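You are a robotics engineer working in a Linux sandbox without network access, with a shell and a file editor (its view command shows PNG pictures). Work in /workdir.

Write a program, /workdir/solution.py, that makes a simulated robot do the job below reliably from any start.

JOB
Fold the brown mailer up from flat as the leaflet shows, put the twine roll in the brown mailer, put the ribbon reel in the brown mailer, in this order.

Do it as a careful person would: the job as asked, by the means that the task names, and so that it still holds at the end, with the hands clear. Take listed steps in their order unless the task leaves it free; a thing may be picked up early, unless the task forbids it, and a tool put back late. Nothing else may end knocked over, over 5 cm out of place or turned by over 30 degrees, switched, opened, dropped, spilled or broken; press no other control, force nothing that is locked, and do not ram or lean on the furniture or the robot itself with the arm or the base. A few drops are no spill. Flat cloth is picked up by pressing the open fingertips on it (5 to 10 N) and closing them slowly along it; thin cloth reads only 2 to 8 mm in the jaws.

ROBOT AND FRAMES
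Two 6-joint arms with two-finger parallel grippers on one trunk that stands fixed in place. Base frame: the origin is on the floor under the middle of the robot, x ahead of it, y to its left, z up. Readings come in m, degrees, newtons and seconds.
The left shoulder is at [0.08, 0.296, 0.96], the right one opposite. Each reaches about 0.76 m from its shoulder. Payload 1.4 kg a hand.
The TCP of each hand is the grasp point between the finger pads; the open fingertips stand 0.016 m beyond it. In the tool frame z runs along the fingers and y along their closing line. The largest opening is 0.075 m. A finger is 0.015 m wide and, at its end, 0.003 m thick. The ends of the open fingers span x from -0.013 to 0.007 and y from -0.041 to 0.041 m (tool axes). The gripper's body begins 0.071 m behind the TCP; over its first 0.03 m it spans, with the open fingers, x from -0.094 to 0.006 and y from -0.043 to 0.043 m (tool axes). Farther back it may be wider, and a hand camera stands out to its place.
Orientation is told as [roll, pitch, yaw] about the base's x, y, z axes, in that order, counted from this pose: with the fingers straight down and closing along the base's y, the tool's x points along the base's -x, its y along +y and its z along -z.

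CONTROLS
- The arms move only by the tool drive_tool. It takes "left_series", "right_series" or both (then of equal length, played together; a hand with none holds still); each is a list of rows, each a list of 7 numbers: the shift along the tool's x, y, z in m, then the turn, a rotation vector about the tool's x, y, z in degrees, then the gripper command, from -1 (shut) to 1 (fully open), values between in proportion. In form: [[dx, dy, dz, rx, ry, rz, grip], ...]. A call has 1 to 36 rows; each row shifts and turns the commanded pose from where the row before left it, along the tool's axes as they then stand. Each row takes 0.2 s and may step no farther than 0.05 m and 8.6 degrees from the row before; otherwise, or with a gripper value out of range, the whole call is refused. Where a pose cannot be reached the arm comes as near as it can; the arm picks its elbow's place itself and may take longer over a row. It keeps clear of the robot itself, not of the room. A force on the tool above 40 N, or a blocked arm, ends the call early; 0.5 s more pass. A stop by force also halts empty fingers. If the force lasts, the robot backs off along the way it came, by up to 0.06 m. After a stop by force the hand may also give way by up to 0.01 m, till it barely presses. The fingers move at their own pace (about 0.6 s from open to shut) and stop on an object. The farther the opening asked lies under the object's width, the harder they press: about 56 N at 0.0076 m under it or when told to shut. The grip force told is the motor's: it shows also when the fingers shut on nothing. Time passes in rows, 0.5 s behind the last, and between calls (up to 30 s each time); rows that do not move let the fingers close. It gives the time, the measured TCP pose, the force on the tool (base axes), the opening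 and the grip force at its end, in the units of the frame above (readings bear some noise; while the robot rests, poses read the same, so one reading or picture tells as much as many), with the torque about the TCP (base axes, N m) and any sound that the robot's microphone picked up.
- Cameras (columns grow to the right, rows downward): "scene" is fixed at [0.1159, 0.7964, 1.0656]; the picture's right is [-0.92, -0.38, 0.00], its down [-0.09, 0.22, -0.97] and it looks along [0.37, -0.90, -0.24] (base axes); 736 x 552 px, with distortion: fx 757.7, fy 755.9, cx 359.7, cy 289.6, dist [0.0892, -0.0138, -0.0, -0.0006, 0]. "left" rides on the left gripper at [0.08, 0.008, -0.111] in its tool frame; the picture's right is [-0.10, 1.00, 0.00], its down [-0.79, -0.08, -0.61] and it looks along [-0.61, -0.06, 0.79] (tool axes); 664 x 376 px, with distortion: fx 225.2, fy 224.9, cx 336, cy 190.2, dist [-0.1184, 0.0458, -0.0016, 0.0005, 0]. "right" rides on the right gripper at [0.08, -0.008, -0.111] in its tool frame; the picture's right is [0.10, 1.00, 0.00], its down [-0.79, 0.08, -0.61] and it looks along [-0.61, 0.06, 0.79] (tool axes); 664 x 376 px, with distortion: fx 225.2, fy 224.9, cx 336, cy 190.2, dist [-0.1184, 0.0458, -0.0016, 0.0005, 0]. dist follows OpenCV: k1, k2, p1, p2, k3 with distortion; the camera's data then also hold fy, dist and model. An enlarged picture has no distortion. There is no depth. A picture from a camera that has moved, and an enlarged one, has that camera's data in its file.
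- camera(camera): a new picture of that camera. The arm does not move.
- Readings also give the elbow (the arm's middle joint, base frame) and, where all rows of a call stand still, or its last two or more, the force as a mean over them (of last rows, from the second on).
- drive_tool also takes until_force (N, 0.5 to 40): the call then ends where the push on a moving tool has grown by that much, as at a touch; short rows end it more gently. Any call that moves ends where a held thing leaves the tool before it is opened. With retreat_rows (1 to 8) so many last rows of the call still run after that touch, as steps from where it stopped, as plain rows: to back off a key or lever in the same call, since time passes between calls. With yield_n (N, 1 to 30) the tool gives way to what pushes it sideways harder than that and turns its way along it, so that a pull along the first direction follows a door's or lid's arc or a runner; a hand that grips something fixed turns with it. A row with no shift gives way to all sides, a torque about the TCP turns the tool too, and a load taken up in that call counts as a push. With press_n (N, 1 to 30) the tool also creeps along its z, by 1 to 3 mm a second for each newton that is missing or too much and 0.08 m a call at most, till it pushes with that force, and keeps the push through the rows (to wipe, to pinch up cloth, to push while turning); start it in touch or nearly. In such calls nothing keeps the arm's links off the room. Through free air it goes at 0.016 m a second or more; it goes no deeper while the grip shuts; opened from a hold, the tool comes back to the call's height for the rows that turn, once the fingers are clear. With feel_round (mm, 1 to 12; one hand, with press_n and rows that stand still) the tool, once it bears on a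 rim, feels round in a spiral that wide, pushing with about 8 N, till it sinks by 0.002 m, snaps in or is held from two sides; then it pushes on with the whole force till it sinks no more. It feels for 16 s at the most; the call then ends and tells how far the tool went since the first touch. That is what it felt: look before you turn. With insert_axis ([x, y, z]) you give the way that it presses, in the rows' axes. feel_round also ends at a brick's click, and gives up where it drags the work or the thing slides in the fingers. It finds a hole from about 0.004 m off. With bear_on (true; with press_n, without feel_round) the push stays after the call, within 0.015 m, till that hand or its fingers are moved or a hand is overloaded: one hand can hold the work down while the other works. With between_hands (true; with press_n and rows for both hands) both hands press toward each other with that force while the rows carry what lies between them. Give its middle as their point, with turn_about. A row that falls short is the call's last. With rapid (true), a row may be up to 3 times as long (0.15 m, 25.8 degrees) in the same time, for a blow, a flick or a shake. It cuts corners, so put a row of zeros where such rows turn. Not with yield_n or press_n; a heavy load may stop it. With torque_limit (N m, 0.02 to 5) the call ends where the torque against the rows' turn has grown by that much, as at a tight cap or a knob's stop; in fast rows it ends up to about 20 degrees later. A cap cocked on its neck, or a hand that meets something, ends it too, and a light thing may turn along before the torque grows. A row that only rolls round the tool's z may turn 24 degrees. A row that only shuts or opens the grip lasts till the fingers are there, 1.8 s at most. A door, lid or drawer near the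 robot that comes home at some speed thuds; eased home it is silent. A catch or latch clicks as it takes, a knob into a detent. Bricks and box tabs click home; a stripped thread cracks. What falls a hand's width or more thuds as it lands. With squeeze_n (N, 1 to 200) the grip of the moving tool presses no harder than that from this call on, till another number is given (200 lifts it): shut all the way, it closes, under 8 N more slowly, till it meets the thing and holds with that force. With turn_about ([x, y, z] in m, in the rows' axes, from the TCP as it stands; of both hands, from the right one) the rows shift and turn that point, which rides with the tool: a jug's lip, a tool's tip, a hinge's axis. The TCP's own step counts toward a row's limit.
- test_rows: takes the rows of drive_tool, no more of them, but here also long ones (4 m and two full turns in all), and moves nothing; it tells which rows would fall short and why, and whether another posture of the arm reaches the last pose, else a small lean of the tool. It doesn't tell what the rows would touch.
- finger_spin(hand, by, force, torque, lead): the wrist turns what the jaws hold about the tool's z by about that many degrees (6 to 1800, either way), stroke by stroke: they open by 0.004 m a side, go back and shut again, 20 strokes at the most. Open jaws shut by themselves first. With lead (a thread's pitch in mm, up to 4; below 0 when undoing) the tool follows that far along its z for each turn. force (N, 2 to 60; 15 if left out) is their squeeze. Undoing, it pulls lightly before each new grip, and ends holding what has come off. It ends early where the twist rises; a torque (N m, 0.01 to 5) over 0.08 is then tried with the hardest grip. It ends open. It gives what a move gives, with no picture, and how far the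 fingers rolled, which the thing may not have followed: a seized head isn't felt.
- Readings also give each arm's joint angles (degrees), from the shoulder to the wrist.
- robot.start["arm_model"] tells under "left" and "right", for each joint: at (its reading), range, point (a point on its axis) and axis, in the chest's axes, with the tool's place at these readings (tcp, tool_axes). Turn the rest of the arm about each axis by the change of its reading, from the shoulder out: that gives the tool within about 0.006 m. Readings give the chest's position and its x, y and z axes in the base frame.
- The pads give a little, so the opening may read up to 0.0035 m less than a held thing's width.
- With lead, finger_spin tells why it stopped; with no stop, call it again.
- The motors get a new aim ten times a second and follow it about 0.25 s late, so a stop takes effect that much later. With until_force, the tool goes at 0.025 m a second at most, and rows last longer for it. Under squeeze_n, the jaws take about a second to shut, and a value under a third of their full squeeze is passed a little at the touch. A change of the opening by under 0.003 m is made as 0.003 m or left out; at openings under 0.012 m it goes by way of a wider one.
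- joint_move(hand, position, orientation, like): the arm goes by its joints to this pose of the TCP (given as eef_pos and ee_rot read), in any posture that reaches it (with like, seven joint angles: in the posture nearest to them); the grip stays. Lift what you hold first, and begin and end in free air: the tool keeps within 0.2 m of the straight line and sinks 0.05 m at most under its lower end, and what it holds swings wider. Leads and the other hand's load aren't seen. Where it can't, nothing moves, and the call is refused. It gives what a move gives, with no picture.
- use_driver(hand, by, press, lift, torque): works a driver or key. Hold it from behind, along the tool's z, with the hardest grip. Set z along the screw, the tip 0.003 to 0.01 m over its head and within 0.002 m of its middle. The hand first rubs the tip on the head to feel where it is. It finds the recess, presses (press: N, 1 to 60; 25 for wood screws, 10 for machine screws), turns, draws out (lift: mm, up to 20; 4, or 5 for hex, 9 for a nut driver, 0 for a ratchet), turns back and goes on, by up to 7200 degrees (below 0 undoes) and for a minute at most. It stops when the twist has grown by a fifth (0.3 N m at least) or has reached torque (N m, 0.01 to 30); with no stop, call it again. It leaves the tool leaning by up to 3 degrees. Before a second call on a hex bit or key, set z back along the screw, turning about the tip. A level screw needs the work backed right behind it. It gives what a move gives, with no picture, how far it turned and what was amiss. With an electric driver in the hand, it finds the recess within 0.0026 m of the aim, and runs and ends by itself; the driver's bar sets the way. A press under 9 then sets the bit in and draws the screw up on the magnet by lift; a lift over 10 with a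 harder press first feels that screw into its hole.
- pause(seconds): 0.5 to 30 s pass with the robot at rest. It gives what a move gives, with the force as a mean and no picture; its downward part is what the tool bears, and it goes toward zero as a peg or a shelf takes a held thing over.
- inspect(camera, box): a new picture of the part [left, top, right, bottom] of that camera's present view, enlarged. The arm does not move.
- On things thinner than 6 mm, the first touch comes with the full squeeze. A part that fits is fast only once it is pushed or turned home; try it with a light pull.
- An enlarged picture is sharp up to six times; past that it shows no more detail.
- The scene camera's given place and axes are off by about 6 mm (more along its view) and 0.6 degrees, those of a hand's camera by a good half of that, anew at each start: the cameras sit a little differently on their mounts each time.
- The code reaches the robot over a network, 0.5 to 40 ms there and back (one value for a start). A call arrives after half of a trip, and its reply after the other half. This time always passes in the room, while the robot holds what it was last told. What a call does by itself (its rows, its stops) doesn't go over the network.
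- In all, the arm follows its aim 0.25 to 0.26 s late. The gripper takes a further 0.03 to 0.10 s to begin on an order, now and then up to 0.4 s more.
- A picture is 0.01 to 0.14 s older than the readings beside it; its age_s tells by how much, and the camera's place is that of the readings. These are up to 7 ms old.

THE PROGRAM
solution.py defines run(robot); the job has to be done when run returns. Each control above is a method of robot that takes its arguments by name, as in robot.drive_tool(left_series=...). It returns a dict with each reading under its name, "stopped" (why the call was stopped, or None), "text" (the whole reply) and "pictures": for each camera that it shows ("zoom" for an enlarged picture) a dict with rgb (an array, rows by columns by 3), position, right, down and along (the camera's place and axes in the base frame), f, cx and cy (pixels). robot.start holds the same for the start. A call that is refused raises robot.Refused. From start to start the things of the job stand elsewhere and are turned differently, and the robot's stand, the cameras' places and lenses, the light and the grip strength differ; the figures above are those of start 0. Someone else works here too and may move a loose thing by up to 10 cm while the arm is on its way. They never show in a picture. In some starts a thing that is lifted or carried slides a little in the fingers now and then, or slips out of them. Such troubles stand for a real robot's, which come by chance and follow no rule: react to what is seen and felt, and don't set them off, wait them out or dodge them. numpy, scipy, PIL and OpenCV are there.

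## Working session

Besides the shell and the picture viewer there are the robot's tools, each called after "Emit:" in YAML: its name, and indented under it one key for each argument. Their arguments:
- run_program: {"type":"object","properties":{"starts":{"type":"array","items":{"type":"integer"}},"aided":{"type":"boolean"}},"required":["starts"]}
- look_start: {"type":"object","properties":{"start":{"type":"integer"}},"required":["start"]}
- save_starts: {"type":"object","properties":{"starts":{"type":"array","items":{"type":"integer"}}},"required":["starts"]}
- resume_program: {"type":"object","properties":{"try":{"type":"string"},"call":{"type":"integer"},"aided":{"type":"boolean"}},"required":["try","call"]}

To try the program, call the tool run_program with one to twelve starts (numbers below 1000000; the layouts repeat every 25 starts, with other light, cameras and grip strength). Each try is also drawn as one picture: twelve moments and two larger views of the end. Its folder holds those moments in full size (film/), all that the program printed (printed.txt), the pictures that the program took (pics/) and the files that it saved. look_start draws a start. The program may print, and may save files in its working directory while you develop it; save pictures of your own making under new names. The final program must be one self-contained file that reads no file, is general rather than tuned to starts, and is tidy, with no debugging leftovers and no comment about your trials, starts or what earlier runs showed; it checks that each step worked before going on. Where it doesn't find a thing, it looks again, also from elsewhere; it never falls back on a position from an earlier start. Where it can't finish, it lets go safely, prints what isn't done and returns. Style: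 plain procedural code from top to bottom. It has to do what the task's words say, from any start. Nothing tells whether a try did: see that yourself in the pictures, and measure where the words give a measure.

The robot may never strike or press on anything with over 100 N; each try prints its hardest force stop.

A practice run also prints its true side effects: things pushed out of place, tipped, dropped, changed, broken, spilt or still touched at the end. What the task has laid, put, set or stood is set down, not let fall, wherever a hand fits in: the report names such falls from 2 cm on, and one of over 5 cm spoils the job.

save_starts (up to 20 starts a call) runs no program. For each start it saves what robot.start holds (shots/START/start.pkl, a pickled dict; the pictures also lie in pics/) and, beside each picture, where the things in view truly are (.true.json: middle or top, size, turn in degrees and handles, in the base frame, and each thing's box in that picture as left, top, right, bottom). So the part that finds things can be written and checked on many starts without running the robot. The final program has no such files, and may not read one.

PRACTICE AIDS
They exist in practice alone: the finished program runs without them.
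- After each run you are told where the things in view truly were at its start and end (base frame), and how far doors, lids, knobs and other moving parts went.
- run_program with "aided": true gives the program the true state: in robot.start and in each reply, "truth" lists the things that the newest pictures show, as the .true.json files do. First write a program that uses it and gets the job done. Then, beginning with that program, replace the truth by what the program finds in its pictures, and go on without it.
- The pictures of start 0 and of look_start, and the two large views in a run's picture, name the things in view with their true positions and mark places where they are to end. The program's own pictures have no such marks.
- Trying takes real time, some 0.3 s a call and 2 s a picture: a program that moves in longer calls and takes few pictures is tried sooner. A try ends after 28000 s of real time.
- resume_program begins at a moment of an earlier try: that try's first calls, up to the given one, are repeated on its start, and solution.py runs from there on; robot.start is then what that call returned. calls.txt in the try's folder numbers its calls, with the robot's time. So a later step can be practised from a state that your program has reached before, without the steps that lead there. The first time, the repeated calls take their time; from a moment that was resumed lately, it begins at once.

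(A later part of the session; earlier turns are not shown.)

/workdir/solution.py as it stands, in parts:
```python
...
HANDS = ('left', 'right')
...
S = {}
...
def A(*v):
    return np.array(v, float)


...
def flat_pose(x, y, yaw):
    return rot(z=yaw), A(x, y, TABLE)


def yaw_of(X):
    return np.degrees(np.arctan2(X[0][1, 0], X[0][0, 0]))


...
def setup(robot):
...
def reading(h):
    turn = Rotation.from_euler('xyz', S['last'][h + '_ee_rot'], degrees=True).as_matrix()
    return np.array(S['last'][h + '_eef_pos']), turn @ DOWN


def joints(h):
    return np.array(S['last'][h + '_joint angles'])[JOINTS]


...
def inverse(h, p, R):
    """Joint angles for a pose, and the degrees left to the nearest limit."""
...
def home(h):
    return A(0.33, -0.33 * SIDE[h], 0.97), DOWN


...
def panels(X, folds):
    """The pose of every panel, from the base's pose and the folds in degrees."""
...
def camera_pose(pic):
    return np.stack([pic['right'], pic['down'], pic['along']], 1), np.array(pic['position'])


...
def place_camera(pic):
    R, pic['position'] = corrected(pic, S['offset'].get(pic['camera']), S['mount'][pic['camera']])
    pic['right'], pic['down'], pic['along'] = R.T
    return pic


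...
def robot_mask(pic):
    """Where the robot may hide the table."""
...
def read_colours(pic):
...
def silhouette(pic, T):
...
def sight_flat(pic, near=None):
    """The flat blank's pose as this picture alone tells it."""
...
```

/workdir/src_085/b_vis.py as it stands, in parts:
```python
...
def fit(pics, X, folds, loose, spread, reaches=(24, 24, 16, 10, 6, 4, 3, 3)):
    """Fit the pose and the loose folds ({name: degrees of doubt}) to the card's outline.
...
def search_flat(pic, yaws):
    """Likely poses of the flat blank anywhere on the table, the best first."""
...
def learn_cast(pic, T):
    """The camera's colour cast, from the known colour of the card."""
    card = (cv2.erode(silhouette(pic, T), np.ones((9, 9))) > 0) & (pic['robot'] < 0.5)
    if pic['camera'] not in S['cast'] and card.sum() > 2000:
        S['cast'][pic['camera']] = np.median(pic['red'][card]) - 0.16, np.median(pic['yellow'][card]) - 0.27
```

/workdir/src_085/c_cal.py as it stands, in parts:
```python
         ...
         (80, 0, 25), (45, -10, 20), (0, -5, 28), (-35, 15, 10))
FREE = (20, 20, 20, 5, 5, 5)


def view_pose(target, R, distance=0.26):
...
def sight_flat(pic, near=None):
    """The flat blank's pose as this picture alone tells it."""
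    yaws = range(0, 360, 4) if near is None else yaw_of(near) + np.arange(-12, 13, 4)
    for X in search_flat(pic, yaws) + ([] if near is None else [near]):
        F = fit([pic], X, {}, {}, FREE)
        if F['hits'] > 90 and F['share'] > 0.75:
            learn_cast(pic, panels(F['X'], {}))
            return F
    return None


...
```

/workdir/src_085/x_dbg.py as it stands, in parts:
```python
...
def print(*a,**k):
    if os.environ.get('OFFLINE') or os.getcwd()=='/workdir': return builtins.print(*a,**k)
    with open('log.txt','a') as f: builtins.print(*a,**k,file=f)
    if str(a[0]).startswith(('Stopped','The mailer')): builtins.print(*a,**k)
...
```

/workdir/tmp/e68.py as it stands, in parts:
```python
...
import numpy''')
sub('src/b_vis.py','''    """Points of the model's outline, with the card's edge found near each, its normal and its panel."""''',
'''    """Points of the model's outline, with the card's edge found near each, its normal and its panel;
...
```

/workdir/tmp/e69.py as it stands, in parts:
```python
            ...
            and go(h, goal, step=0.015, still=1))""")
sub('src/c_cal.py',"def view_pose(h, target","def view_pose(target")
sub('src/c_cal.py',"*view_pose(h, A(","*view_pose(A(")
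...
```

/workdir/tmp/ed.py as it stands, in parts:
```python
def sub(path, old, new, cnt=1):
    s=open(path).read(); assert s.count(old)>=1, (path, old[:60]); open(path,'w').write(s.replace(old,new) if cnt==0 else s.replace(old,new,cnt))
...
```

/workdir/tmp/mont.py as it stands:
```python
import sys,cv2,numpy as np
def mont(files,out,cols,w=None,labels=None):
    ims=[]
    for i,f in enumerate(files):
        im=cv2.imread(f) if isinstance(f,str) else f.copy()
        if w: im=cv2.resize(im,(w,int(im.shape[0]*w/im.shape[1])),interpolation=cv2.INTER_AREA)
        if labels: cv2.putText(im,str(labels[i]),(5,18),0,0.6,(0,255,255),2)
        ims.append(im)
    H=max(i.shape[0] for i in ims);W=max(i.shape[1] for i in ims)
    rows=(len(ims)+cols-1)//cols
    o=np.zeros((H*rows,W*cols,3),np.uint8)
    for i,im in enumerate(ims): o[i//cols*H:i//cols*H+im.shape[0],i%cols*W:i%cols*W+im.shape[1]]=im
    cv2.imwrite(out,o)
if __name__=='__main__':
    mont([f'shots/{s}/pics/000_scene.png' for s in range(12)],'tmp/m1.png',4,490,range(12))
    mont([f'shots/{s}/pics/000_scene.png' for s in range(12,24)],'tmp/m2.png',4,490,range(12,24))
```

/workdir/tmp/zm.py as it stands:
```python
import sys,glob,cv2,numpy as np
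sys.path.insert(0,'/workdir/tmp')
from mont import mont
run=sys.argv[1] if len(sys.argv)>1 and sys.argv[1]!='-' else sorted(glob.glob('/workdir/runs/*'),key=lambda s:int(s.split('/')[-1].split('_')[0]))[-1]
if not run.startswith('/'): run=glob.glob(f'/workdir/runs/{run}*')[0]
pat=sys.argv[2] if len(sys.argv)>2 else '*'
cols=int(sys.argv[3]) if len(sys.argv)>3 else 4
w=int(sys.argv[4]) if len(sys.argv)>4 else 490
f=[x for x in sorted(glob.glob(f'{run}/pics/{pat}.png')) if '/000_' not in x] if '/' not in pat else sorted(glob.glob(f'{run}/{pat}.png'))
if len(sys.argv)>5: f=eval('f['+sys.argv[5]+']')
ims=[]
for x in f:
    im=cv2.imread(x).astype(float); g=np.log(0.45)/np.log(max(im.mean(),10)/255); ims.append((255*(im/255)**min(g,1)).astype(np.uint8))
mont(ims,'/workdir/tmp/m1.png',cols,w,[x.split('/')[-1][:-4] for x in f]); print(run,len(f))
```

```bash
cd /workdir && python3 tmp/zm.py 087_start508 '*' 5 380 '0:27'; sed -n '/^def develop/,/^# -----/p' solution.py; sed -n '/^def silhouette/,/^def view_pose/p' solution.py | head -5; sed -n '/^def setup/,/^def /p' solution.py
```

```text
/workdir/runs/087_start508 27
def develop(pic, camera):
    pic = {k: np.array(v) if isinstance(v, list) else v for k, v in pic.items()}
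    pic.update(camera=camera, told=camera_pose(pic), arms={h: (joints(h), reading(h), width(h)) for h in HANDS})
    place_camera(pic)
    read_colours(pic)
    pic['robot'] = robot_mask(pic)
    return pic


def wait(seconds):
    S['last'] = listen(S['robot'].pause(seconds=seconds))


def look(camera):
    """A picture, taken once the camera's arm has come to rest."""
    for _ in range(4 if camera in HANDS else 0):
        before = reading(camera)[0]
        wait(0.5)
        if np.linalg.norm(reading(camera)[0] - before) < 0.0005:
            break
    reply = listen(S['robot'].camera(camera=camera))
    return develop(reply['pictures'][camera], camera)


# ---------------------------------------------------------------- fitting the mailer to pictures
def silhouette(pic, T):
    mask = np.zeros(pic['rgb'].shape[:2], np.uint8)
    for name, (R, t) in T.items():
        loops = [(a[:, None] + (np.roll(a, -1, 0) - a)[:, None] * np.arange(4)[:, None] / 4).reshape(-1, 3)
                 for a in BLANK[name]['loops']]
def setup(robot):
    start = robot.start
    S.clear()
    S.update(robot=robot, last=start, arm={}, cmd={}, grip={}, offset={}, mount={}, cast={}, unsure=set(HANDS),
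             folds={}, at={}, pins={}, clicks=0)
    C, c = np.array(start['chest axes']).T, np.array(start['chest position'])
    for h in HANDS:
        m = start['arm_model'][h]
        S['arm'][h] = dict(at=np.array(m['at'])[JOINTS], range=np.array(m['range'])[JOINTS],
                           point=np.array(m['point'])[JOINTS] @ C.T + c,
                           axis=unit(np.array(m['axis'])[JOINTS] @ C.T), p=C @ m['tcp'] + c,
                           R=Rotation.from_matrix(C @ np.array(m['tool_axes']).T).as_matrix())
        S['cmd'][h] = reading(h)
        S['grip'][h] = min(width(h), 75.)
        S['offset'][h], S['mount'][h] = np.zeros(6), np.zeros(6)
    S['mount']['scene'] = np.zeros(6)


def listen(reply):
```

View /workdir/tmp/m1.png

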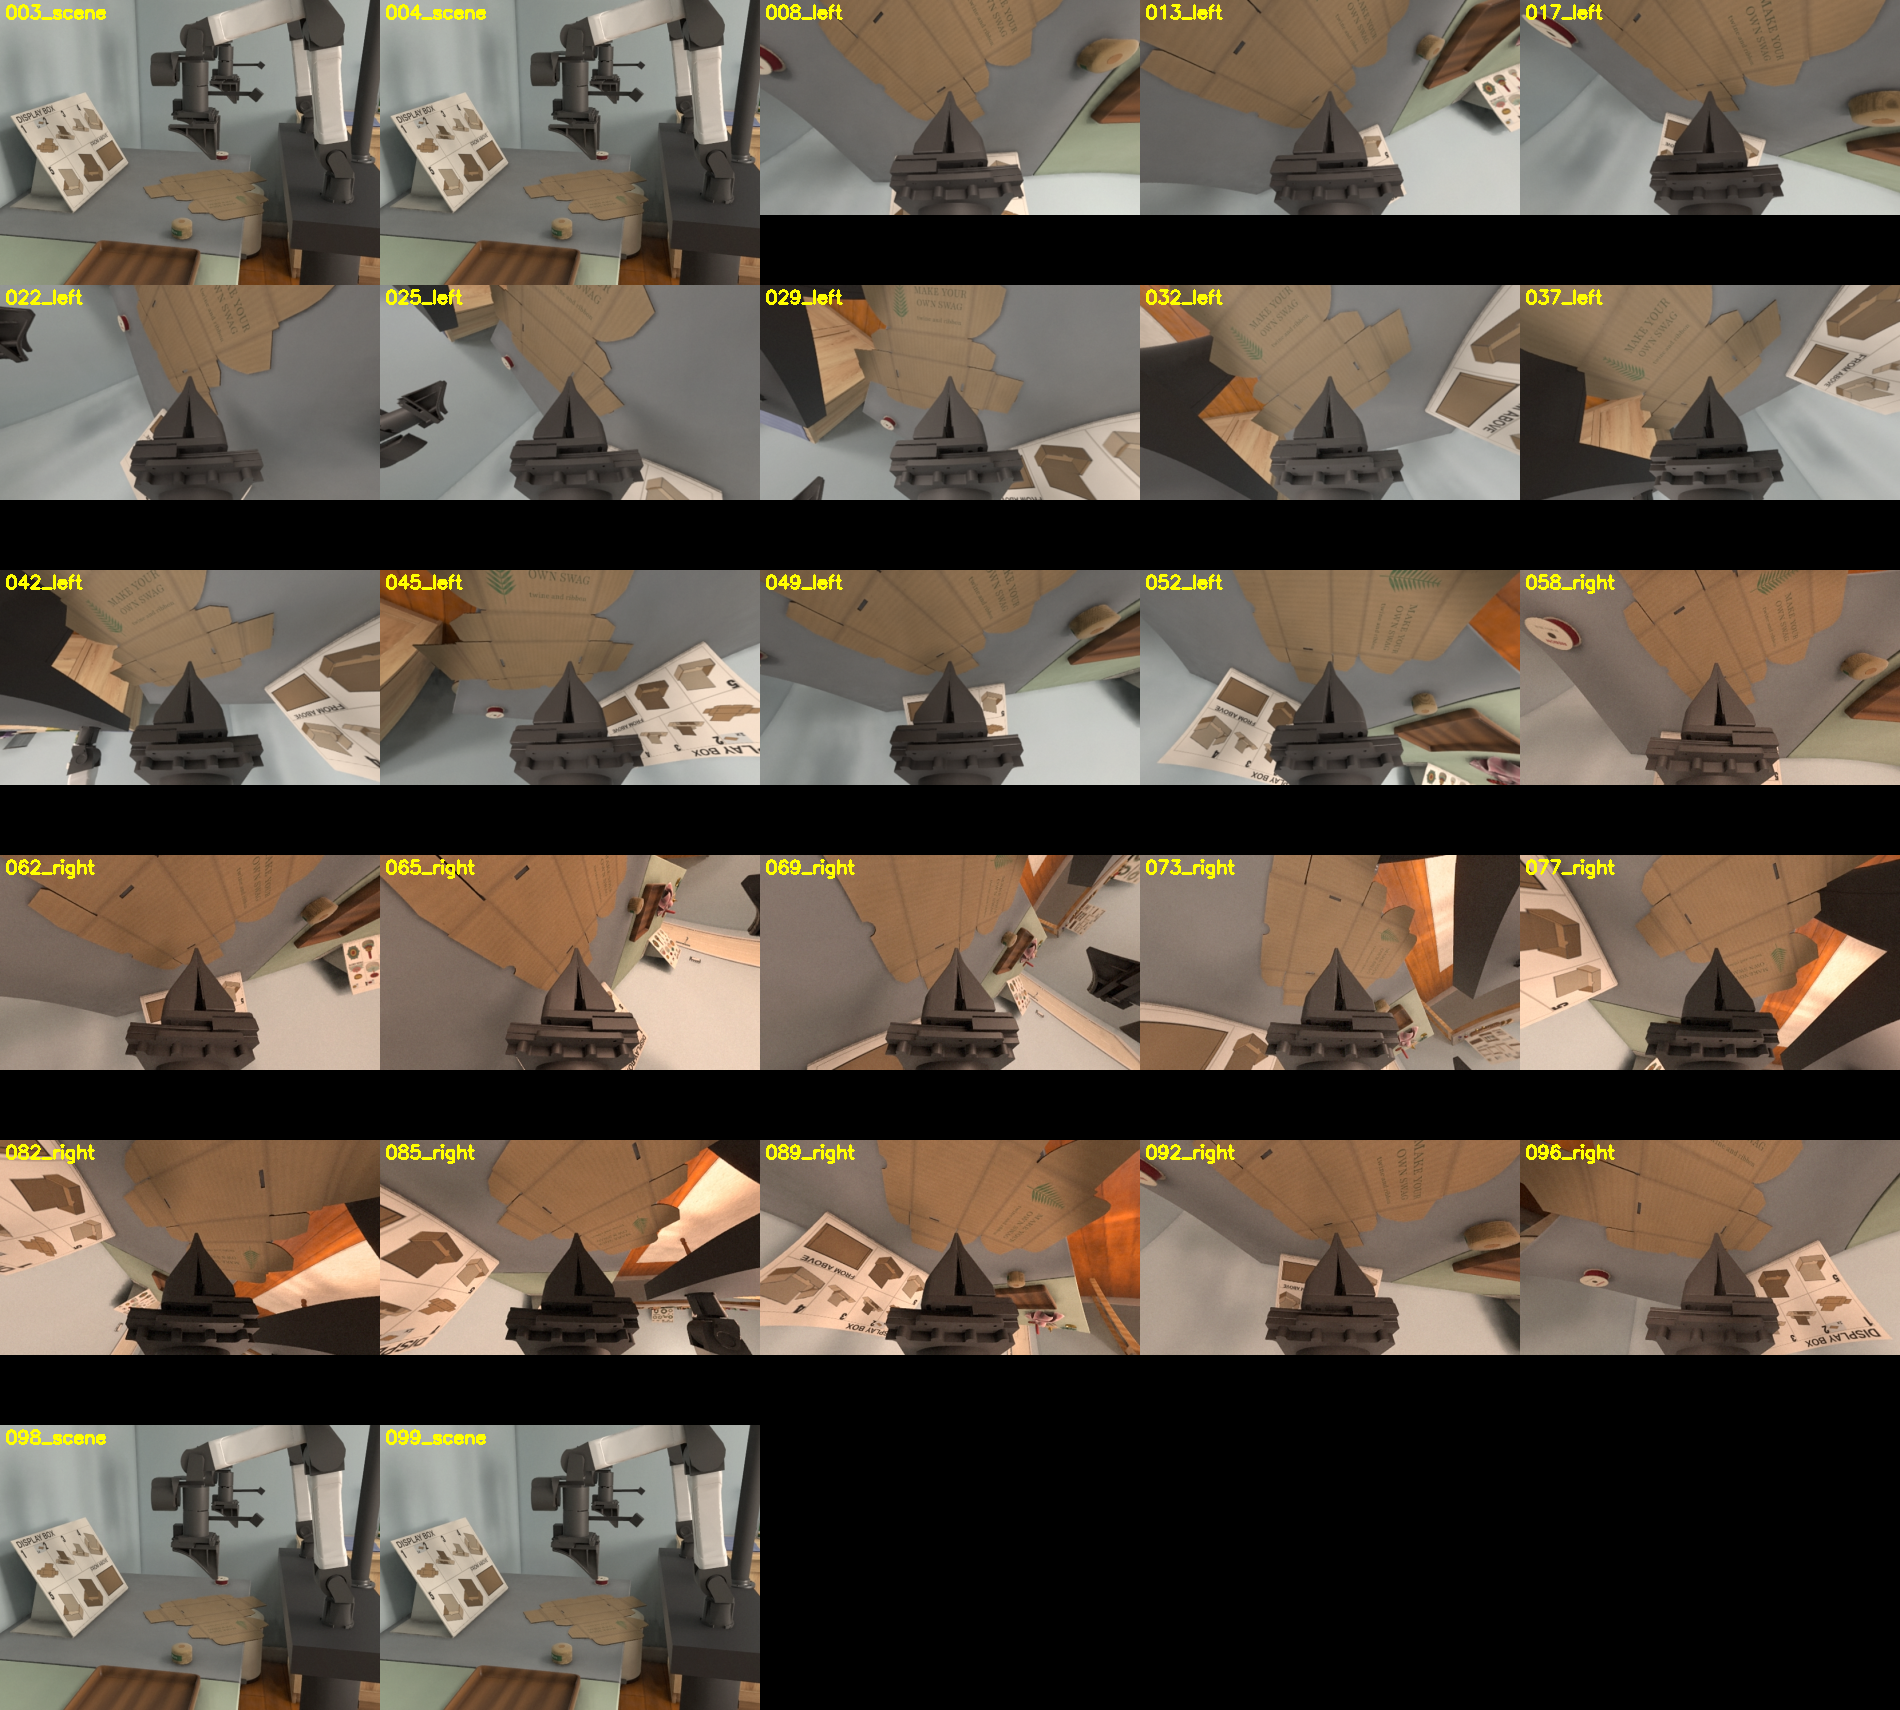

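```bash
cd /workdir && sed -n '/^def read_colours/,/^def develop/p' solution.py; sed -n '/^def find_edges/,/^# ----/p' solution.py; cat runs/087_start508/pics/058_right.json; grep -n "cast" solution.py; ls tmp/*.py dev | tr '\n' ' '
```

```text
def read_colours(pic):
    image = cv2.GaussianBlur(pic['rgb'].astype(np.float32), (0, 0), 0.8)
    L, cast = np.log(image + 3), np.float32(S['cast'].get(pic['camera'], (0, 0)))
    pic['red'], pic['yellow'] = L[..., 0] - L[..., 1] - cast[0], L[..., 1] - L[..., 2] - cast[1]
    pic['light'] = image.mean(2)
    pic['warm'] = pic['red'] + pic['yellow']
    pic['card'] = np.clip((pic['warm'] + 0.02) / 0.38, 0, 1) * np.clip((0.45 - pic['red']) / 0.18, 0, 1)


def develop(pic, camera):
def find_edges(pic, T, reach):
    """Points of the model's outline, with the card's edge found near each, its normal and its panel;
    and how many points should have been seen."""
    P = np.vstack([BLANK[n]['points'] @ R.T + t for n, (R, t) in T.items()])
    along = np.vstack([BLANK[n]['tangents'] @ R.T for n, (R, t) in T.items()])
    face = np.vstack([np.tile(R[:, 2], (len(BLANK[n]['points']), 1)) for n, (R, t) in T.items()])
    names = np.concatenate([[n] * len(BLANK[n]['points']) for n in T])
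    outward = unit(np.cross(along, P - pic['position']))
    outward *= np.sign(np.sum(outward * np.cross(along, face), 1))[:, None]
    P = P + face * np.sign(np.sum(outward * face, 1))[:, None] * THICK / 2
    ok = in_view(pic, P, 4)
    q = np.where(ok[:, None], project(pic, P), 0)
    t = unit(project(pic, P + 1e-4 * along) - q)
    n = project(pic, P + 1e-4 * outward) - q
    n = unit(n - t * np.sum(n * t, 1)[:, None])
    mask = silhouette(pic, T)
    ok &= (sample(mask, q + 2.5 * n) < 0.3) & (sample(mask, q + 4 * n) < 0.3) & (sample(mask, q - 2 * n) > 0.5)
    P, q, n, t, names = P[ok], q[ok], n[ok], t[ok], names[ok]
    if not len(P):
        return P, q, n, names, 0
    due = np.sum(sample(pic['robot'], q) < 0.5)
    k = 8
    s = np.arange(-reach - k / 2, reach + k / 2 + 0.1, 0.5)
    line = q[:, None] + s[:, None] * n[:, None]
    profile = sum(sample(pic['card'], line + j * t[:, None]) for j in (-1.5, 0, 1.5)) / 3
    total, i = np.cumsum(np.c_[np.zeros(len(P)), profile], 1), np.arange(k, len(s) - k)
    drop = ((total[:, i] - total[:, i - k]) - (total[:, i + k + 1] - total[:, i + 1])) / k
    drop *= sample(pic['robot'], line[:, i]) < 0.5
    best = i[np.argmax(drop * (1 - 0.3 * (s[i] / reach) ** 2), 1)]
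    window = profile[np.arange(len(P))[:, None], best[:, None] + np.arange(-k, k + 1)]
    high, low = window[:, :3].mean(1), window[:, -3:].mean(1)
    part = np.clip((window - low[:, None]) / np.maximum(high - low, 0.05)[:, None], 0, 1)
    edge = q + (s[best] + 0.5 * (part.sum(1) - k - 0.5))[:, None] * n
    ok = (drop[np.arange(len(P)), best - k] > 0.35) & (high > 0.55)
    ok &= np.all((edge > 4) & (edge < A(*mask.shape[::-1]) - 5), 1)
    return P[ok], edge[ok], n[ok], names[ok], due


def fit(pics, X, folds, loose, spread, reaches=(24, 24, 16, 10, 6, 4, 3, 3)):
    """Fit the pose and the loose folds ({name: degrees of doubt}) to the card's outline.
    spread is the doubt about the pose: three shifts in mm and three turns in degrees."""
    folds, names = dict(folds), list(loose)
    prior = np.r_[A(*spread[:3]) / 1000, np.radians([*spread[3:], *loose.values()])] ** -2.
    moved = np.zeros(len(prior))
    for reach in reaches:
        T, rows, gaps, due = panels(X, folds), [], [], 0
        for pic in pics:
            scale = max(1, pic['f'] / 400)
            P, edge, n, panel, wanted = find_edges(pic, T, int(np.ceil(reach * scale ** (1 if reach > 4 else 0.5))))
            q = project(pic, P)
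            G = np.stack([np.sum((project(pic, P + 1e-5 * d) - q) * n, 1) / 1e-5 for d in np.eye(3)], 1)
            J = np.c_[G, np.cross(P - X[1], G), np.zeros((len(P), len(names)))]
            for j, name in enumerate(names):
                R, t = T[name]
                arm = np.cross(R @ BLANK[name]['axis'], P - R @ BLANK[name]['point'] - t)
                J[:, 6 + j] = np.sum(arm * G, 1) * np.isin(panel, [c for c in BLANK if name in BLANK[c]['chain']])
            rows.append(J / scale)
            gaps.append(np.sum((edge - q) * n, 1) / scale)
            due += wanted
        J, gap, noise, d = np.vstack(rows), np.concatenate(gaps), max(0.6, reach / 6), np.zeros(len(prior))
        for k in range(8):
            w = (1 + ((gap - J @ d) / (noise * (3 if k < 2 else 1))) ** 2) ** (-1. if k < 5 else -2.) / (3 * noise) ** 2
            H = J.T @ (J * w[:, None]) + np.diag(prior)
            d = np.linalg.solve(H, J.T @ (w * gap) - moved * prior)
        moved += d
        X = rot(*np.degrees(d[3:6])) @ X[0], X[1] + d[:3]
        for j, name in enumerate(names):
            folds[name] = folds.get(name, 0.) + np.degrees(d[6 + j])
    hits = np.sum(np.abs(gap - J @ d) < 1.5)
    return dict(X=X, folds=folds, cov=np.linalg.inv(H), hits=hits, share=hits / max(due, 1))


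CELL = 0.004
GRID = np.stack(np.meshgrid(np.arange(0.1, 0.9, CELL), np.arange(-0.6, 0.7, CELL), indexing='ij'), 2)


def from_above(pic, layer, height):
    """A layer of the picture as it lies on a level plane, and which cells are in plain view."""
    P = np.c_[GRID.reshape(-1, 2), np.full(GRID[..., 0].size, TABLE + height)]
    q = project(pic, P).reshape(GRID.shape)
    return sample(layer, q), in_view(pic, P, 2).reshape(GRID.shape[:2]) & (sample(pic['robot'], q) < 0.5)


def search_flat(pic, yaws):
    """Likely poses of the flat blank anywhere on the table, the best first."""
    card, seen = from_above(pic, 2 * pic['card'] - 1, THICK)
    card, found = np.pad(np.where(seen, card, 0).astype(np.float32), 70), []
    for yaw in yaws:
        shape = np.zeros((141, 141), np.uint8)
        for p in BLANK.values():
            corners = (p['loops'][0] @ rot(z=yaw).T)[:, 1::-1] / CELL + 70
            cv2.fillPoly(shape, [np.round(corners * 8).astype(np.int32)], 1, shift=3)
        pattern = 2 * shape.astype(np.float32) - cv2.dilate(shape, np.ones((11, 11)))
        score = cv2.matchTemplate(card, pattern, cv2.TM_CCORR)
        peak = np.unravel_index(np.argmax(score), score.shape)
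        found.append((score[peak], yaw, peak))
    found.sort(reverse=True)
    return [flat_pose(*GRID[peak], yaw) for i, (_, yaw, peak) in enumerate(found)
            if all(abs(wrap(yaw - better[1])) > 6 for better in found[:i])][:4]


def learn_cast(pic, T):
    """The camera's colour cast, from the known colour of the card."""
    card = (cv2.erode(silhouette(pic, T), np.ones((9, 9))) > 0) & (pic['robot'] < 0.5)
    if pic['camera'] not in S['cast'] and card.sum() > 2000:
        S['cast'][pic['camera']] = np.median(pic['red'][card]) - 0.16, np.median(pic['yellow'][card]) - 0.27


# ---------------------------------------------------------------- calibration on the flat blank
{"position": [0.2871, 0.0073, 0.9861], "right": [-0.1, 0.9948, 0.0213], "down": [0.7902, 0.0665, 0.6092], "along": [0.6046, 0.0778, -0.7927], "f": 225.2, "cx": 336.0, "cy": 190.2, "fy": 224.9, "dist": [-0.1184, 0.0458, -0.0016, 0.0005, 0], "model": "radial", "age_s": 0.055}79:    S.update(robot=robot, last=start, arm={}, cmd={}, grip={}, offset={}, mount={}, cast={}, unsure=set(HANDS),
450:    L, cast = np.log(image + 3), np.float32(S['cast'].get(pic['camera'], (0, 0)))
451:    pic['red'], pic['yellow'] = L[..., 0] - L[..., 1] - cast[0], L[..., 1] - L[..., 2] - cast[1]
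594:def learn_cast(pic, T):
595:    """The camera's colour cast, from the known colour of the card."""
597:    if pic['camera'] not in S['cast'] and card.sum() > 2000:
598:        S['cast'][pic['camera']] = np.median(pic['red'][card]) - 0.16, np.median(pic['yellow'][card]) - 0.27
622:            learn_cast(pic, panels(F['X'], {}))
tmp/L.py tmp/cd.py tmp/cnt.py tmp/col.py tmp/col2.py tmp/e1.py tmp/e2.py tmp/e3.py tmp/e4.py tmp/e5.py tmp/e57.py tmp/e58.py tmp/e6.py tmp/e61.py tmp/e62.py tmp/e67.py tmp/e68.py tmp/e69.py tmp/e7.py tmp/e8.py tmp/e9.py tmp/e_blk.py tmp/e_cal.py tmp/e_cal2.py tmp/e_cal3.py tmp/e_ends.py tmp/e_o1.py tmp/e_r58.py tmp/ear1.py tmp/ed.py tmp/fake.py tmp/final_068.py tmp/geo.py tmp/it1.py tmp/lay.py tmp/lay2.py tmp/mont.py tmp/p1.py tmp/pl.py tmp/pv.py tmp/q1.py tmp/q2.py tmp/q3.py tmp/q4.py tmp/q5.py tmp/q6.py tmp/r.py tmp/r412.py tmp/r412b.py tmp/rect.py tmp/roll.py tmp/rs.py tmp/rs2.py tmp/st.py tmp/sum.py tmp/t1.py tmp/t2.py tmp/t3.py tmp/t4.py tmp/t5.py tmp/t6.py tmp/t60.py tmp/t61.py tmp/t62.py tmp/t63.py tmp/t70.py tmp/t71.py tmp/t72.py tmp/t73.py tmp/t74.py tmp/t75.py tmp/t76.py tmp/t77.py tmp/th.py tmp/u1.py tmp/u2.py tmp/u3.py tmp/u4.py tmp/u5.py tmp/v1.py tmp/v2.py tmp/v3.py tmp/v4.py tmp/v5.py tmp/v6.py tmp/v7.py tmp/v8.py tmp/v9.py tmp/x63.py tmp/x64.py tmp/x65.py tmp/x71.py tmp/zm.py  dev: aid.py base.py dbg.py e1.py e10.py e11.py e12.py e13.py e14.py e15.py e2.py e3.py e4.py e5.py e6.py e7.py e8.py e9.py kin.py mot.py vis.py 
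```

```bash
cd /workdir && cat tmp/L.py; cat tmp/t77.py | head -30; cat tmp/col2.py | head -30; sed -n '/^def robot_mask/,/^def read_colours/p' solution.py; sed -n '/^def place_camera/,/^def /p' solution.py; ls shots | tr '\n' ' '
```

```text
import glob as _g
for _f in sorted(_g.glob('/workdir/src/[a-x]_*.py')): exec(compile(open(_f).read(),_f,'exec'))
exec(open('tmp/L.py').read())
import glob
for s in (0,19,21,2,4,18,3,7,8,9,11,12):
    out=f'{s:2d} '
    for m in ('ears','clamped','right'):
        try: D,n=pickle.load(open(f'runs/057_start{s}/{m}.pkl','rb'))
        except Exception: continue
        S.update(D)
        for h,way in S['pins'].items():
            p,R,_=way[0]; p0,R0,_=way[1]
            q=inverse(h,p,R)[0]; q0=inverse(h,p0,R0)[0]
            out+=f"| {m} {np.linalg.norm(p-p0)*1000:.0f}mm {np.linalg.norm(rotvec(R0.T@R)):.0f}d dq{np.round(q-q0).astype(int).tolist()} now {np.linalg.norm(p-reading(h)[0])*1000:.0f} "
    print(out.replace(', ',','))
for f in ('base','vis'): exec(open(f'dev/{f}.py').read())
import json,glob
np.set_printoptions(precision=2,suppress=True,linewidth=170)
out={}
for s in range(40):
    st=pickle.load(open(f'shots/{s}/start.pkl','rb')); T={}
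    for f in glob.glob(f'shots/{s}/pics/*.true.json'):
        for t in json.load(open(f))['things']: T[t['name']]=t
    m=T['brown mailer']; X=(rv([0,0,m['yaw']]),A(*m['centre'][:2],.74))
    for c in ('left','right','scene'):
        p=st['pictures'][c]; im=cv2.GaussianBlur(p['rgb'].astype(np.float32),(0,0),1); L=np.log(im+3)
        ch=np.dstack([L[...,0]-L[...,1],L[...,1]-L[...,2],im.mean(2)])
        mk=outline_mask(p,panels({},X)); ins=cv2.erode(mk,np.ones((9,9)))>0; ring=(cv2.dilate(mk,np.ones((45,45)))>0)&(cv2.dilate(mk,np.ones((25,25)))==0)
        if c!='scene': ins[200:]=0; ring[200:]=0
        if ins.sum()<1500: continue
        g=np.median(ch[345:,300:390].reshape(-1,3),0)
        w=ch[...,0]+ch[...,1]
        a=np.median(ch[ins&(w>=np.median(w[ins]))],0); b=np.median(ch[ring&(w<=np.median(w[ring]))],0)
        out.setdefault(c=='scene',[]).append(np.r_[a,b,g,a-b,a-g,b-g])
for k,v in out.items():
    v=np.array(v); print(k,len(v)); print(v.mean(0)); print(v.std(0)); print(v.min(0)); print(v.max(0))
def robot_mask(pic):
    """Where the robot may hide the table."""
    mask = np.zeros(pic['rgb'].shape[:2], np.uint8)
    cube = A(*[(x, y, z) for x in (-1, 1) for y in (-1, 1) for z in (-1, 1)])
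    for h, (q, pose, opening) in pic['arms'].items():
        p, R = shifted(h, q, pose, S['offset'][h])
        parts = [part @ R.T + p for part in hand_parts(opening)]
        if h == pic['camera']:
            parts = parts[:2] + parts[3:]
        else:
            points = forward(h, q + S['offset'][h])[2]
            parts += [np.r_[a + 0.032 * cube, b + 0.032 * cube] for a, b in zip(points[1:], points[2:])]
            parts.append((A(0.09, 0, -0.12) + 0.018 * cube) @ R.T + p)
        for part in parts:
            if ((part - pic['position']) @ pic['along']).max() > 0.01:
                cv2.fillConvexPoly(mask, cv2.convexHull(pixels(pic, part)), 1, shift=3)
    spare = int(min(pic['f'] * (0.03 if pic['camera'] in HANDS else 0.006), 30))
    return cv2.dilate(mask, np.ones((2 * spare + 1,) * 2)).astype(np.float32)


def read_colours(pic):
def place_camera(pic):
    R, pic['position'] = corrected(pic, S['offset'].get(pic['camera']), S['mount'][pic['camera']])
    pic['right'], pic['down'], pic['along'] = R.T
    return pic


def project(pic, P):
0 1 10 11 12 13 14 15 16 17 18 19 2 20 21 22 23 24 25 26 27 28 29 3 30 31 32 33 34 35 36 37 38 39 4 5 6 7 8 9 
```

```bash
cd /workdir && sed -n '/^def shifted/,/^def place_camera/p' solution.py; cat > tmp/replay.py <<'E'
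exec(open('/workdir/tmp/L.py').read())
import json,glob,pickle,sys,re
np.set_printoptions(precision=2,suppress=True,linewidth=170)
class Rb: pass
def begin():
    r=Rb(); r.start=pickle.load(open('/workdir/shots/0/start.pkl','rb')); setup(r)
def load(f):
    cam=f[:-4].split('_')[-1]
    pic={k:np.array(v) if isinstance(v,list) else v for k,v in json.load(open(f[:-4]+'.json')).items()}
    pic['rgb']=cv2.imread(f)[...,::-1].copy()
    pic.update(camera=cam,told=camera_pose(pic))
    if cam=='scene':
        pic['arms']={h:(inverse(h,*home(h)[:2])[0],home(h)[:2],75.) for h in HANDS}
    else:
        p0=pickle.load(open('/workdir/shots/0/start.pkl','rb'))['pictures'][cam]
        p0={k:np.array(v) if isinstance(v,list) else v for k,v in p0.items()}
        R0,t0=camera_pose(p0); p,R=reading(cam); Rc,tc=pic['told']
        Q=Rc@R0.T
        pic['arms']={cam:(joints(cam),(tc+Q@(p-t0),Q@R),0.)}
    place_camera(pic); read_colours(pic); pic['robot']=robot_mask(pic)
    return pic
def cal_files(run):
    fs=[f for f in sorted(glob.glob(run+'/pics/*.png')) if '/000_' not in f]
    k=[i for i,f in enumerate(fs) if 'scene' in f and i>5][0]
    return fs[:k+1]
E
cat > tmp/t90.py <<'E'
exec(open('/workdir/tmp/replay.py').read())
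begin()
fs=cal_files('runs/087_start508')
X=sight_flat(load(fs[0]))['X']; X=flat_pose(*X[1][:2],yaw_of(X)); print(X[1],yaw_of(X))
for f in fs[1:]:
    pic=load(f); F=sight_flat(pic,X)
    m=silhouette(pic,panels(X,{})); ins=(cv2.erode(m,np.ones((25,25)))>0)&(pic['robot']<.5); ring=(cv2.dilate(m,np.ones((65,65)))>0)&(cv2.dilate(m,np.ones((35,35)))==0)&(pic['robot']<.5)
    print(f[-13:], (F['hits'],round(F['share'],2)) if F else None, 'card',A(*[np.median(pic[k][ins]) for k in ('red','yellow','card')]),'table',A(*[np.median(pic[k][ring]) for k in ('red','yellow','card')]))
print(S['cast'])
E
python3 tmp/t90.py
```

```text
def shifted(h, q, pose, dq):
    """The pose, reached at joint angles q, after they have changed by dq."""
    (p0, R0), (p1, R1) = forward(h, q)[:2], forward(h, q + dq)[:2]
    return pose[0] + p1 - p0, R1 @ R0.T @ pose[1]


def true_pose(h):
    return shifted(h, joints(h), reading(h), S['offset'][h])


def command(h, p, R, push=None, at=None):
    """What to order so that the TCP truly stands at (p, R) while pushing with a force at a point."""
    q = inverse(h, p, R)[0]
    dq = -S['offset'][h]
    if push is not None:
        points, axes = forward(h, q)[2:]
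        dq = dq + np.degrees(np.cross(axes, at - points) @ push / STIFFNESS)
    return shifted(h, q, (p, R), dq)


def rows_for(h, way, step, turn):
    (p, R), rows = S['cmd'][h], []
    for q, Q, opening in way:
        spin = rotvec(R.T @ Q)
        n = int(max(1, np.ceil(np.linalg.norm(q - p) / step - 1e-6), np.ceil(np.linalg.norm(spin) / turn)))
        for grip in np.linspace(S['grip'][h], S['grip'][h] if opening is None else opening, n + 1)[1:]:
            rows.append([float(x) for x in (*(R.T @ (q - p) / n), *(spin / n), grip / 37.5 - 1)])
            R = R @ rot(*(spin / n))
        p, R, S['grip'][h] = q, Q, grip
    S['cmd'][h] = p, R
    return rows


def drive(ways, step=0.03, turn=8, still=0, **options):
    """Run the hands through their waypoints (place, axes, opening in mm). False if cut short."""
    series = {h: rows_for(h, way, step, turn) for h, way in ways.items()}
    n = max(len(rows) for rows in series.values()) + still
    for h, rows in series.items():
        rows += [[0, 0, 0, 0, 0, 0, float(S['grip'][h] / 37.5 - 1)]] * (n - len(rows))
    for i in range(0, n, 36):
        reply = S['robot'].drive_tool(**{h + '_series': rows[i:i + 36] for h, rows in series.items()}, **options)
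        S['last'] = listen(reply)
        if reply['stopped'] or 'short by' in reply['text']:
            for h in HANDS if reply['stopped'] else series:
                S['cmd'][h] = reading(h)
                S['unsure'].add(h)
            for h in [h for h in S['pins'] if reply['stopped'] and h not in series]:
                pin(h, *S['pins'].pop(h))
            return False
    return True


def partway(start, end, share):
    (p0, R0), (p1, R1, opening) = start[:2], end
    return p0 + share * (p1 - p0), R0 @ rot(*share * rotvec(R0.T @ R1)), opening


def bear_down(h, goal):
    """Go to a waypoint far beyond what the hand touches. In one call the robot would take itself for blocked."""
    return (all(go(h, partway(S['cmd'][h], goal, share), step=0.015) for share in (1 / 3, 1 / 2))
            and go(h, goal, step=0.015, still=1))


def pin(h, pressed, touching, *way_off):
    """Bear down on the mailer until unpin. A stop lets go of it; then the hand bears down anew."""
    for share in (1, 0.8, 0.6):
        if bear_down(h, partway(touching, pressed, share)):
            break
        go(h, touching, step=0.012)
    S['pins'][h] = pressed, touching, *way_off


def unpin(h):
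    way = S['pins'].pop(h)
    go(h, *way[1:-1], step=0.012, still=1)
    go(h, way[-1], step=0.02)
    retire(h)


def go(h, *way, **options):
    return drive({h: way}, **options)


def set_grip(h, opening, **options):
    return go(h, (*S['cmd'][h], opening), **options)


def jump(h, p, R):
    """A move by the joints, which also makes the commanded pose known again."""
    angles = Rotation.from_matrix(R @ DOWN).as_euler('xyz', degrees=True)
    try:
        S['last'] = listen(S['robot'].joint_move(hand=h, position=[float(x) for x in p],
                                                 orientation=[float(x) for x in angles]))
    except S['robot'].Refused:
        return False
    S['cmd'][h] = np.array(p), R
    S['unsure'].discard(h)
    return True


def swing(h, p, R, opening=None):
    """Waypoints through free air on which the joints turn evenly."""
    p0, R0 = S['cmd'][h]
    q0, q1 = inverse(h, p0, R0)[0], inverse(h, p, R)[0]
    n = int(max(np.abs(q1 - q0).max() / 6, np.linalg.norm(p - p0) / 0.035)) + 1
    way = [(p0 + (p - p0) * k / n, forward(h, q0 + (q1 - q0) * k / n)[1], opening) for k in range(1, n)]
    return way + [(p, R, opening)]


def home(h):
    return A(0.33, -0.33 * SIDE[h], 0.97), DOWN


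def approach(h, waypoint, height=0.88):
    """Through free air to a waypoint, keeping the TCP above a height until right over it."""
    p, R, opening = waypoint
    p0, R0 = S['cmd'][h]
    over = A(*p[:2], max(height, p[2]))
    if np.linalg.norm((p - p0)[:2]) > 0.03 or np.linalg.norm(rotvec(R0.T @ R)) > 20 or h in S['unsure']:
        if p0[2] < height - 0.002:
            go(h, (A(*p0[:2], height), R0, None), step=0.045)
        go(h, *swing(h, over, R, opening), step=0.04)
        if h in S['unsure']:
            jump(h, over, R)
    return go(h, waypoint, step=0.04)


def let_go():
    for h in HANDS:
        if h not in S['pins']:
            retire(h)
    for h in list(S['pins']):
        unpin(h)


def retire(h):
    p, R = S['cmd'][h]
    if np.linalg.norm(p - home(h)[0]) < 0.001 and h not in S['unsure']:
        return
    if p[2] < 0.85:
        go(h, (A(p[0], p[1], 0.86), R, None), step=0.045)
    go(h, *swing(h, *home(h), 0), step=0.045)
    if h in S['unsure']:
        jump(h, *home(h))


# ---------------------------------------------------------------- the blank

THICK = 0.003


def make_blank():
    """Panels in mm: u along the box, v toward the lid. Each has its parent, hinge and outline."""
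    ear = [(85, 54.4), (127.6, 54.6), (131.3, 58.5), (131.3, 86.5), (106.6, 100.5), (85, 102.2)]
    wing = [(77, 107), (83.9, 108.2), (91.4, 111.7), (99.5, 118.5), (107.6, 128.1), (120.1, 148.7),
            (120, 180.8), (77, 196.6)]
    outer = [(88.2, -51.5), (94, -52.7), (141.3, -52.7), (141.3, 52.7), (94, 52.7), (88.2, 51.5)]
    top = [(141.3, -48.8), (148.2, -48.4), (148.2, 48.4), (141.3, 48.8)]
    inner = [(148.2, -48.4), (197.8, -45.6), (197.8, -10), (200.6, -8), (200.6, 8), (197.8, 10),
             (197.8, 45.6), (148.2, 48.4)]

    def both(half):
        return half + [(-u, v) for u, v in half[::-1] if u]

    parts = {
        'base': (None, (0, 0), (1, 0), both([(88.2, -51.5), (88.2, 51.5)])),
        'front': ('base', (0, -51.5), (-1, 0),
                  both([(0, -93.2), (5.5, -94.6), (9.6, -98.6), (10.9, -104), (85, -104), (85, -51.5)])),
        'back': ('base', (0, 51.5), (1, 0), both([(84.8, 51.5), (84.8, 104.5)])),
        'lid': ('back', (0, 104.5), (1, 0), both([(77, 104.5), (77, 204.5)])),
        'tuck': ('lid', (0, 204.5), (1, 0),
                 both([(72, 204.5), (72, 228), (70.6, 236.1), (65.8, 243.4), (58.6, 248), (50.6, 249.7)]))}
    for h, s in SIDE.items():
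        for name, parent, hinge, shape in (
                ('front ear', 'front', 85, [(u, -v) for u, v in ear]), ('back ear', 'back', 85, ear),
                ('wing', 'lid', 77, wing), ('outer', 'base', 88.2, outer),
                ('top', h + ' outer', 141.3, top), ('inner', h + ' top', 148.2, inner)):
            parts[h + ' ' + name] = parent, (s * hinge, 0), (0, -s), [(s * u, v) for u, v in shape]
    blank = {}
    for name, (parent, point, axis, shape) in parts.items():
        shape = np.array(shape, float)
        if cv2.contourArea(shape.astype(np.float32), True) < 0:
            shape = shape[::-1]
        loops = [shape]
        if name == 'base':
            loops += [A([-1, 1], [1, 1], [1, -1], [-1, -1]) * [2.35, 10.85] + [u, 0] for u in (-81.2, 81.2)]
        loops = [np.c_[loop / 1000, np.full(len(loop), THICK / 2)] for loop in loops]
        points, tangents = [], []
        for loop in loops:
            for a, b in zip(loop, np.roll(loop, -1, 0)):
                n = max(1, round(np.linalg.norm(b - a) / 0.004))
                points += [a + (b - a) * (i + 0.5) / n for i in range(n)]
                tangents += [unit(b - a)] * n
        blank[name] = dict(parent=parent, point=A(*point, THICK * 500) / 1000, axis=A(*axis, 0), loops=loops,
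                           points=np.array(points), tangents=np.array(tangents),
                           chain=blank[parent]['chain'] + [name] if parent else [])
    return blank


BLANK = make_blank()


def panels(X, folds):
    """The pose of every panel, from the base's pose and the folds in degrees."""
    T = {'base': X}
    for name, p in BLANK.items():
        if p['parent']:
            R, t = T[p['parent']]
            Q = rot(*(p['axis'] * folds.get(name, 0.)))
            T[name] = R @ Q, t + R @ (p['point'] - Q @ p['point'])
    return T


# ---------------------------------------------------------------- pictures

def camera_pose(pic):
    return np.stack([pic['right'], pic['down'], pic['along']], 1), np.array(pic['position'])


def corrected(pic, offset, mount):
    """Where the camera of a picture stood, given the arm's joint offsets and the mount's error."""
    R, t = pic['told']
    if pic['camera'] in HANDS:
        q, (p, Q), _ = pic['arms'][pic['camera']]
        p1, Q1 = shifted(pic['camera'], q, (p, Q), offset)
        R, t = Q1 @ Q.T @ R, p1 + Q1 @ Q.T @ (t - p)
    return R @ rot(*mount[3:]), t + R @ mount[:3] / 1000


def place_camera(pic):
[0.39 0.01 0.74] 31.491767531293227
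004_scene.png (np.int64(310), np.float64(0.93)) card [0.16 0.27 1.  ] table [-0.05 -0.01  0.  ]
/008_left.png (np.int64(158), np.float64(0.95)) card [0.24 0.33 1.  ] table [0.03 0.04 0.21]
/013_left.png (np.int64(157), np.float64(0.98)) card [0.16 0.27 1.  ] table [-0.05 -0.02  0.  ]
/017_left.png (np.int64(184), np.float64(1.01)) card [0.16 0.27 1.  ] table [-0.05 -0.02  0.  ]
/022_left.png (np.int64(149), np.float64(1.0)) card [0.16 0.27 1.  ] table [-0.05 -0.03  0.  ]
/025_left.png (np.int64(146), np.float64(0.86)) card [0.16 0.27 1.  ] table [-0.05 -0.03  0.  ]
/029_left.png (np.int64(165), np.float64(0.77)) card [0.16 0.27 1.  ] table [-0.05 -0.02  0.  ]
/032_left.png (np.int64(163), np.float64(0.75)) card [0.16 0.27 1.  ] table [0.06 0.06 0.  ]
/037_left.png None card [0.16 0.27 1.  ] table [0.04 0.04 0.29]
/042_left.png None card [0.16 0.27 1.  ] table [-0.04 -0.01  0.  ]
/045_left.png (np.int64(202), np.float64(0.9)) card [0.16 0.27 1.  ] table [-0.04 -0.    0.  ]
/049_left.png (np.int64(188), np.float64(0.99)) card [0.16 0.27 1.  ] table [-0.05 -0.02  0.  ]
/052_left.png (np.int64(170), np.float64(1.01)) card [0.16 0.27 1.  ] table [-0.05 -0.02  0.  ]
058_right.png None card [0.37 0.42 0.45] table [0.16 0.12 0.78]
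062_right.png None card [0.37 0.42 0.45] table [0.16 0.12 0.78]
065_right.png None card [0.37 0.42 0.45] table [0.17 0.17 0.75]
069_right.png None card [0.37 0.43 0.43] table [0.17 0.15 0.78]
073_right.png None card [0.37 0.42 0.45] table [0.17 0.14 0.76]
077_right.png None card [0.37 0.42 0.46] table [0.17 0.19 0.79]
082_right.png None card [0.37 0.43 0.45] table [0.18 0.21 0.8 ]
085_right.png None card [0.37 0.42 0.46] table [0.16 0.2  0.8 ]
089_right.png None card [0.36 0.42 0.47] table [0.17 0.13 0.77]
092_right.png None card [0.37 0.42 0.45] table [0.16 0.12 0.78]
096_right.png None card [0.37 0.42 0.46] table [0.16 0.12 0.77]
098_scene.png (np.int64(310), np.float64(0.93)) card [0.16 0.27 1.  ] table [-0.05 -0.01  0.  ]
{'scene': (np.float32(0.05376038), np.float32(0.070635766)), 'left': (np.float32(0.07571635), np.float32(0.05797097))}
```

```bash
cd /workdir && python3 - <<'E'
exec(open('tmp/ed.py').read())
sub('src/b_vis.py',"def read_colours(pic):","def read_colours(pic, guess=(0, 0)):")
sub('src/b_vis.py',"S['cast'].get(pic['camera'], (0, 0)))","S['cast'].get(pic['camera'], guess))")
sub('src/b_vis.py',"""    if pic['camera'] not in S['cast'] and card.sum() > 2000:
""","""    if pic['camera'] not in S['cast'] and card.sum() > 2000:
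        read_colours(pic)
""")
sub('src/c_cal.py','''    """The flat blank's pose as this picture alone tells it."""
    yaws = range(0, 360, 4) if near is None else yaw_of(near) + np.arange(-12, 13, 4)
    for X in search_flat(pic, yaws) + ([] if near is None else [near]):
        F = fit([pic], X, {}, {}, FREE)
        if F['hits'] > 90 and F['share'] > 0.75:
            learn_cast(pic, panels(F['X'], {}))
            return F
    return None
''','''    """The flat blank's pose as this picture alone tells it. Until a camera's colour cast is known, several are tried."""
    yaws = range(0, 360, 4) if near is None else yaw_of(near) + np.arange(-12, 13, 4)
    for guess in CASTS[:1] if pic['camera'] in S['cast'] else CASTS:
        read_colours(pic, guess)
        for X in search_flat(pic, yaws) + ([] if near is None else [near]):
            F = fit([pic], X, {}, {}, FREE)
            if F['hits'] > 90 and F['share'] > 0.75:
                learn_cast(pic, panels(F['X'], {}))
                return F
    return None
''')
sub('src/c_cal.py',"FREE = (20, 20, 20, 5, 5, 5)\n","FREE = (20, 20, 20, 5, 5, 5)\nCASTS = ((0, 0), (0.15, 0.15), (-0.12, -0.12), (0.3, 0.3), (-0.24, -0.24), (0.2, -0.1), (-0.1, 0.25), (0.35, 0.05))\n")
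E
cat > tmp/t91.py <<'E'
exec(open('/workdir/tmp/replay.py').read())
from multiprocessing import Pool
cv2.setNumThreads(1)
def one(run):
    try:
        begin(); fs=cal_files(run)
        F=sight_flat(load(fs[0]))
        if not F: return run,None
        X=F['X']; X=flat_pose(*X[1][:2],yaw_of(X)); n={}
        for f in fs[1:]:
            cam=f[:-4].split('_')[-1]
            if cam in S['cast'] and 'start508' not in run: continue
            n[cam]=n.get(cam,0)+bool(sight_flat(load(f),X))
        return run,({k:np.array(v,float) for k,v in S['cast'].items()},n)
    except Exception as e: return run,None
runs={}
for r in sorted(glob.glob('runs/0[5-9]*_start*')):
    if len(glob.glob(r+'/pics/*.png'))>60 and os.path.exists(r+'/pics/003_scene.png'): runs[r.split('start')[1]]=r
with Pool(8) as p: res=p.map(one,list(runs.values()))
C=[]
for r,v in res:
    if v is None or len(v[0])<3: print('none',r,v); continue
    C+=[(*c,k,r) for k,c in v[0].items()]
    if '508' in r: print(r,v)
print(len(res),len(C)); a=np.array([c[:2] for c in C]); print(a.mean(0),a.std(0),a.min(0),a.max(0),np.corrcoef(a.T)[0,1])
for key in (lambda c:c[0],lambda c:c[1],lambda c:c[0]+c[1]):
    s=sorted(C,key=key); print([(round(c[0],2),round(c[1],2),c[2][0],c[3][-3:]) for c in s[:3]+s[-4:]].__repr__().replace('np.float64',''))
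E
sed -i '2i import os' tmp/t91.py; nproc; time OMP_NUM_THREADS=1 python3 tmp/t91.py
```

```text
2
none runs/061_start30 None
runs/087_start508 ({'scene': array([0.05, 0.07]), 'left': array([0.08, 0.06]), 'right': array([0.21, 0.15])}, {'scene': 2, 'left': 10, 'right': 11})
150 447
[-0.    0.02] [0.04 0.04] [-0.12 -0.1 ] [0.21 0.15] 0.7359274269168994
[((-0.12), (-0.07), 'l', '406'), ((-0.12), (-0.06), 's', '423'), ((-0.11), (-0.03), 'l', 'rt0'), ((0.1), (0.01), 's', '309'), ((0.1), (0.1), 'l', '311'), ((0.12), (0.06), 'l', '208'), ((0.21), (0.15), 'r', '508')]
[((-0.08), (-0.1), 'r', 't39'), ((-0.11), (-0.09), 'r', 'rt6'), ((-0.06), (-0.08), 'l', 't12'), ((0.06), (0.1), 'l', 't57'), ((0.04), (0.11), 'r', '511'), ((0.08), (0.11), 'r', '407'), ((0.21), (0.15), 'r', '508')]
[((-0.11), (-0.09), 'r', 'rt6'), ((-0.12), (-0.07), 'l', '406'), ((-0.08), (-0.1), 'r', 't39'), ((0.12), (0.06), 'l', '208'), ((0.08), (0.11), 'r', '407'), ((0.1), (0.1), 'l', '311'), ((0.21), (0.15), 'r', '508')]
real	1m0.932s
user	1m49.117s
sys	0m6.159s
```

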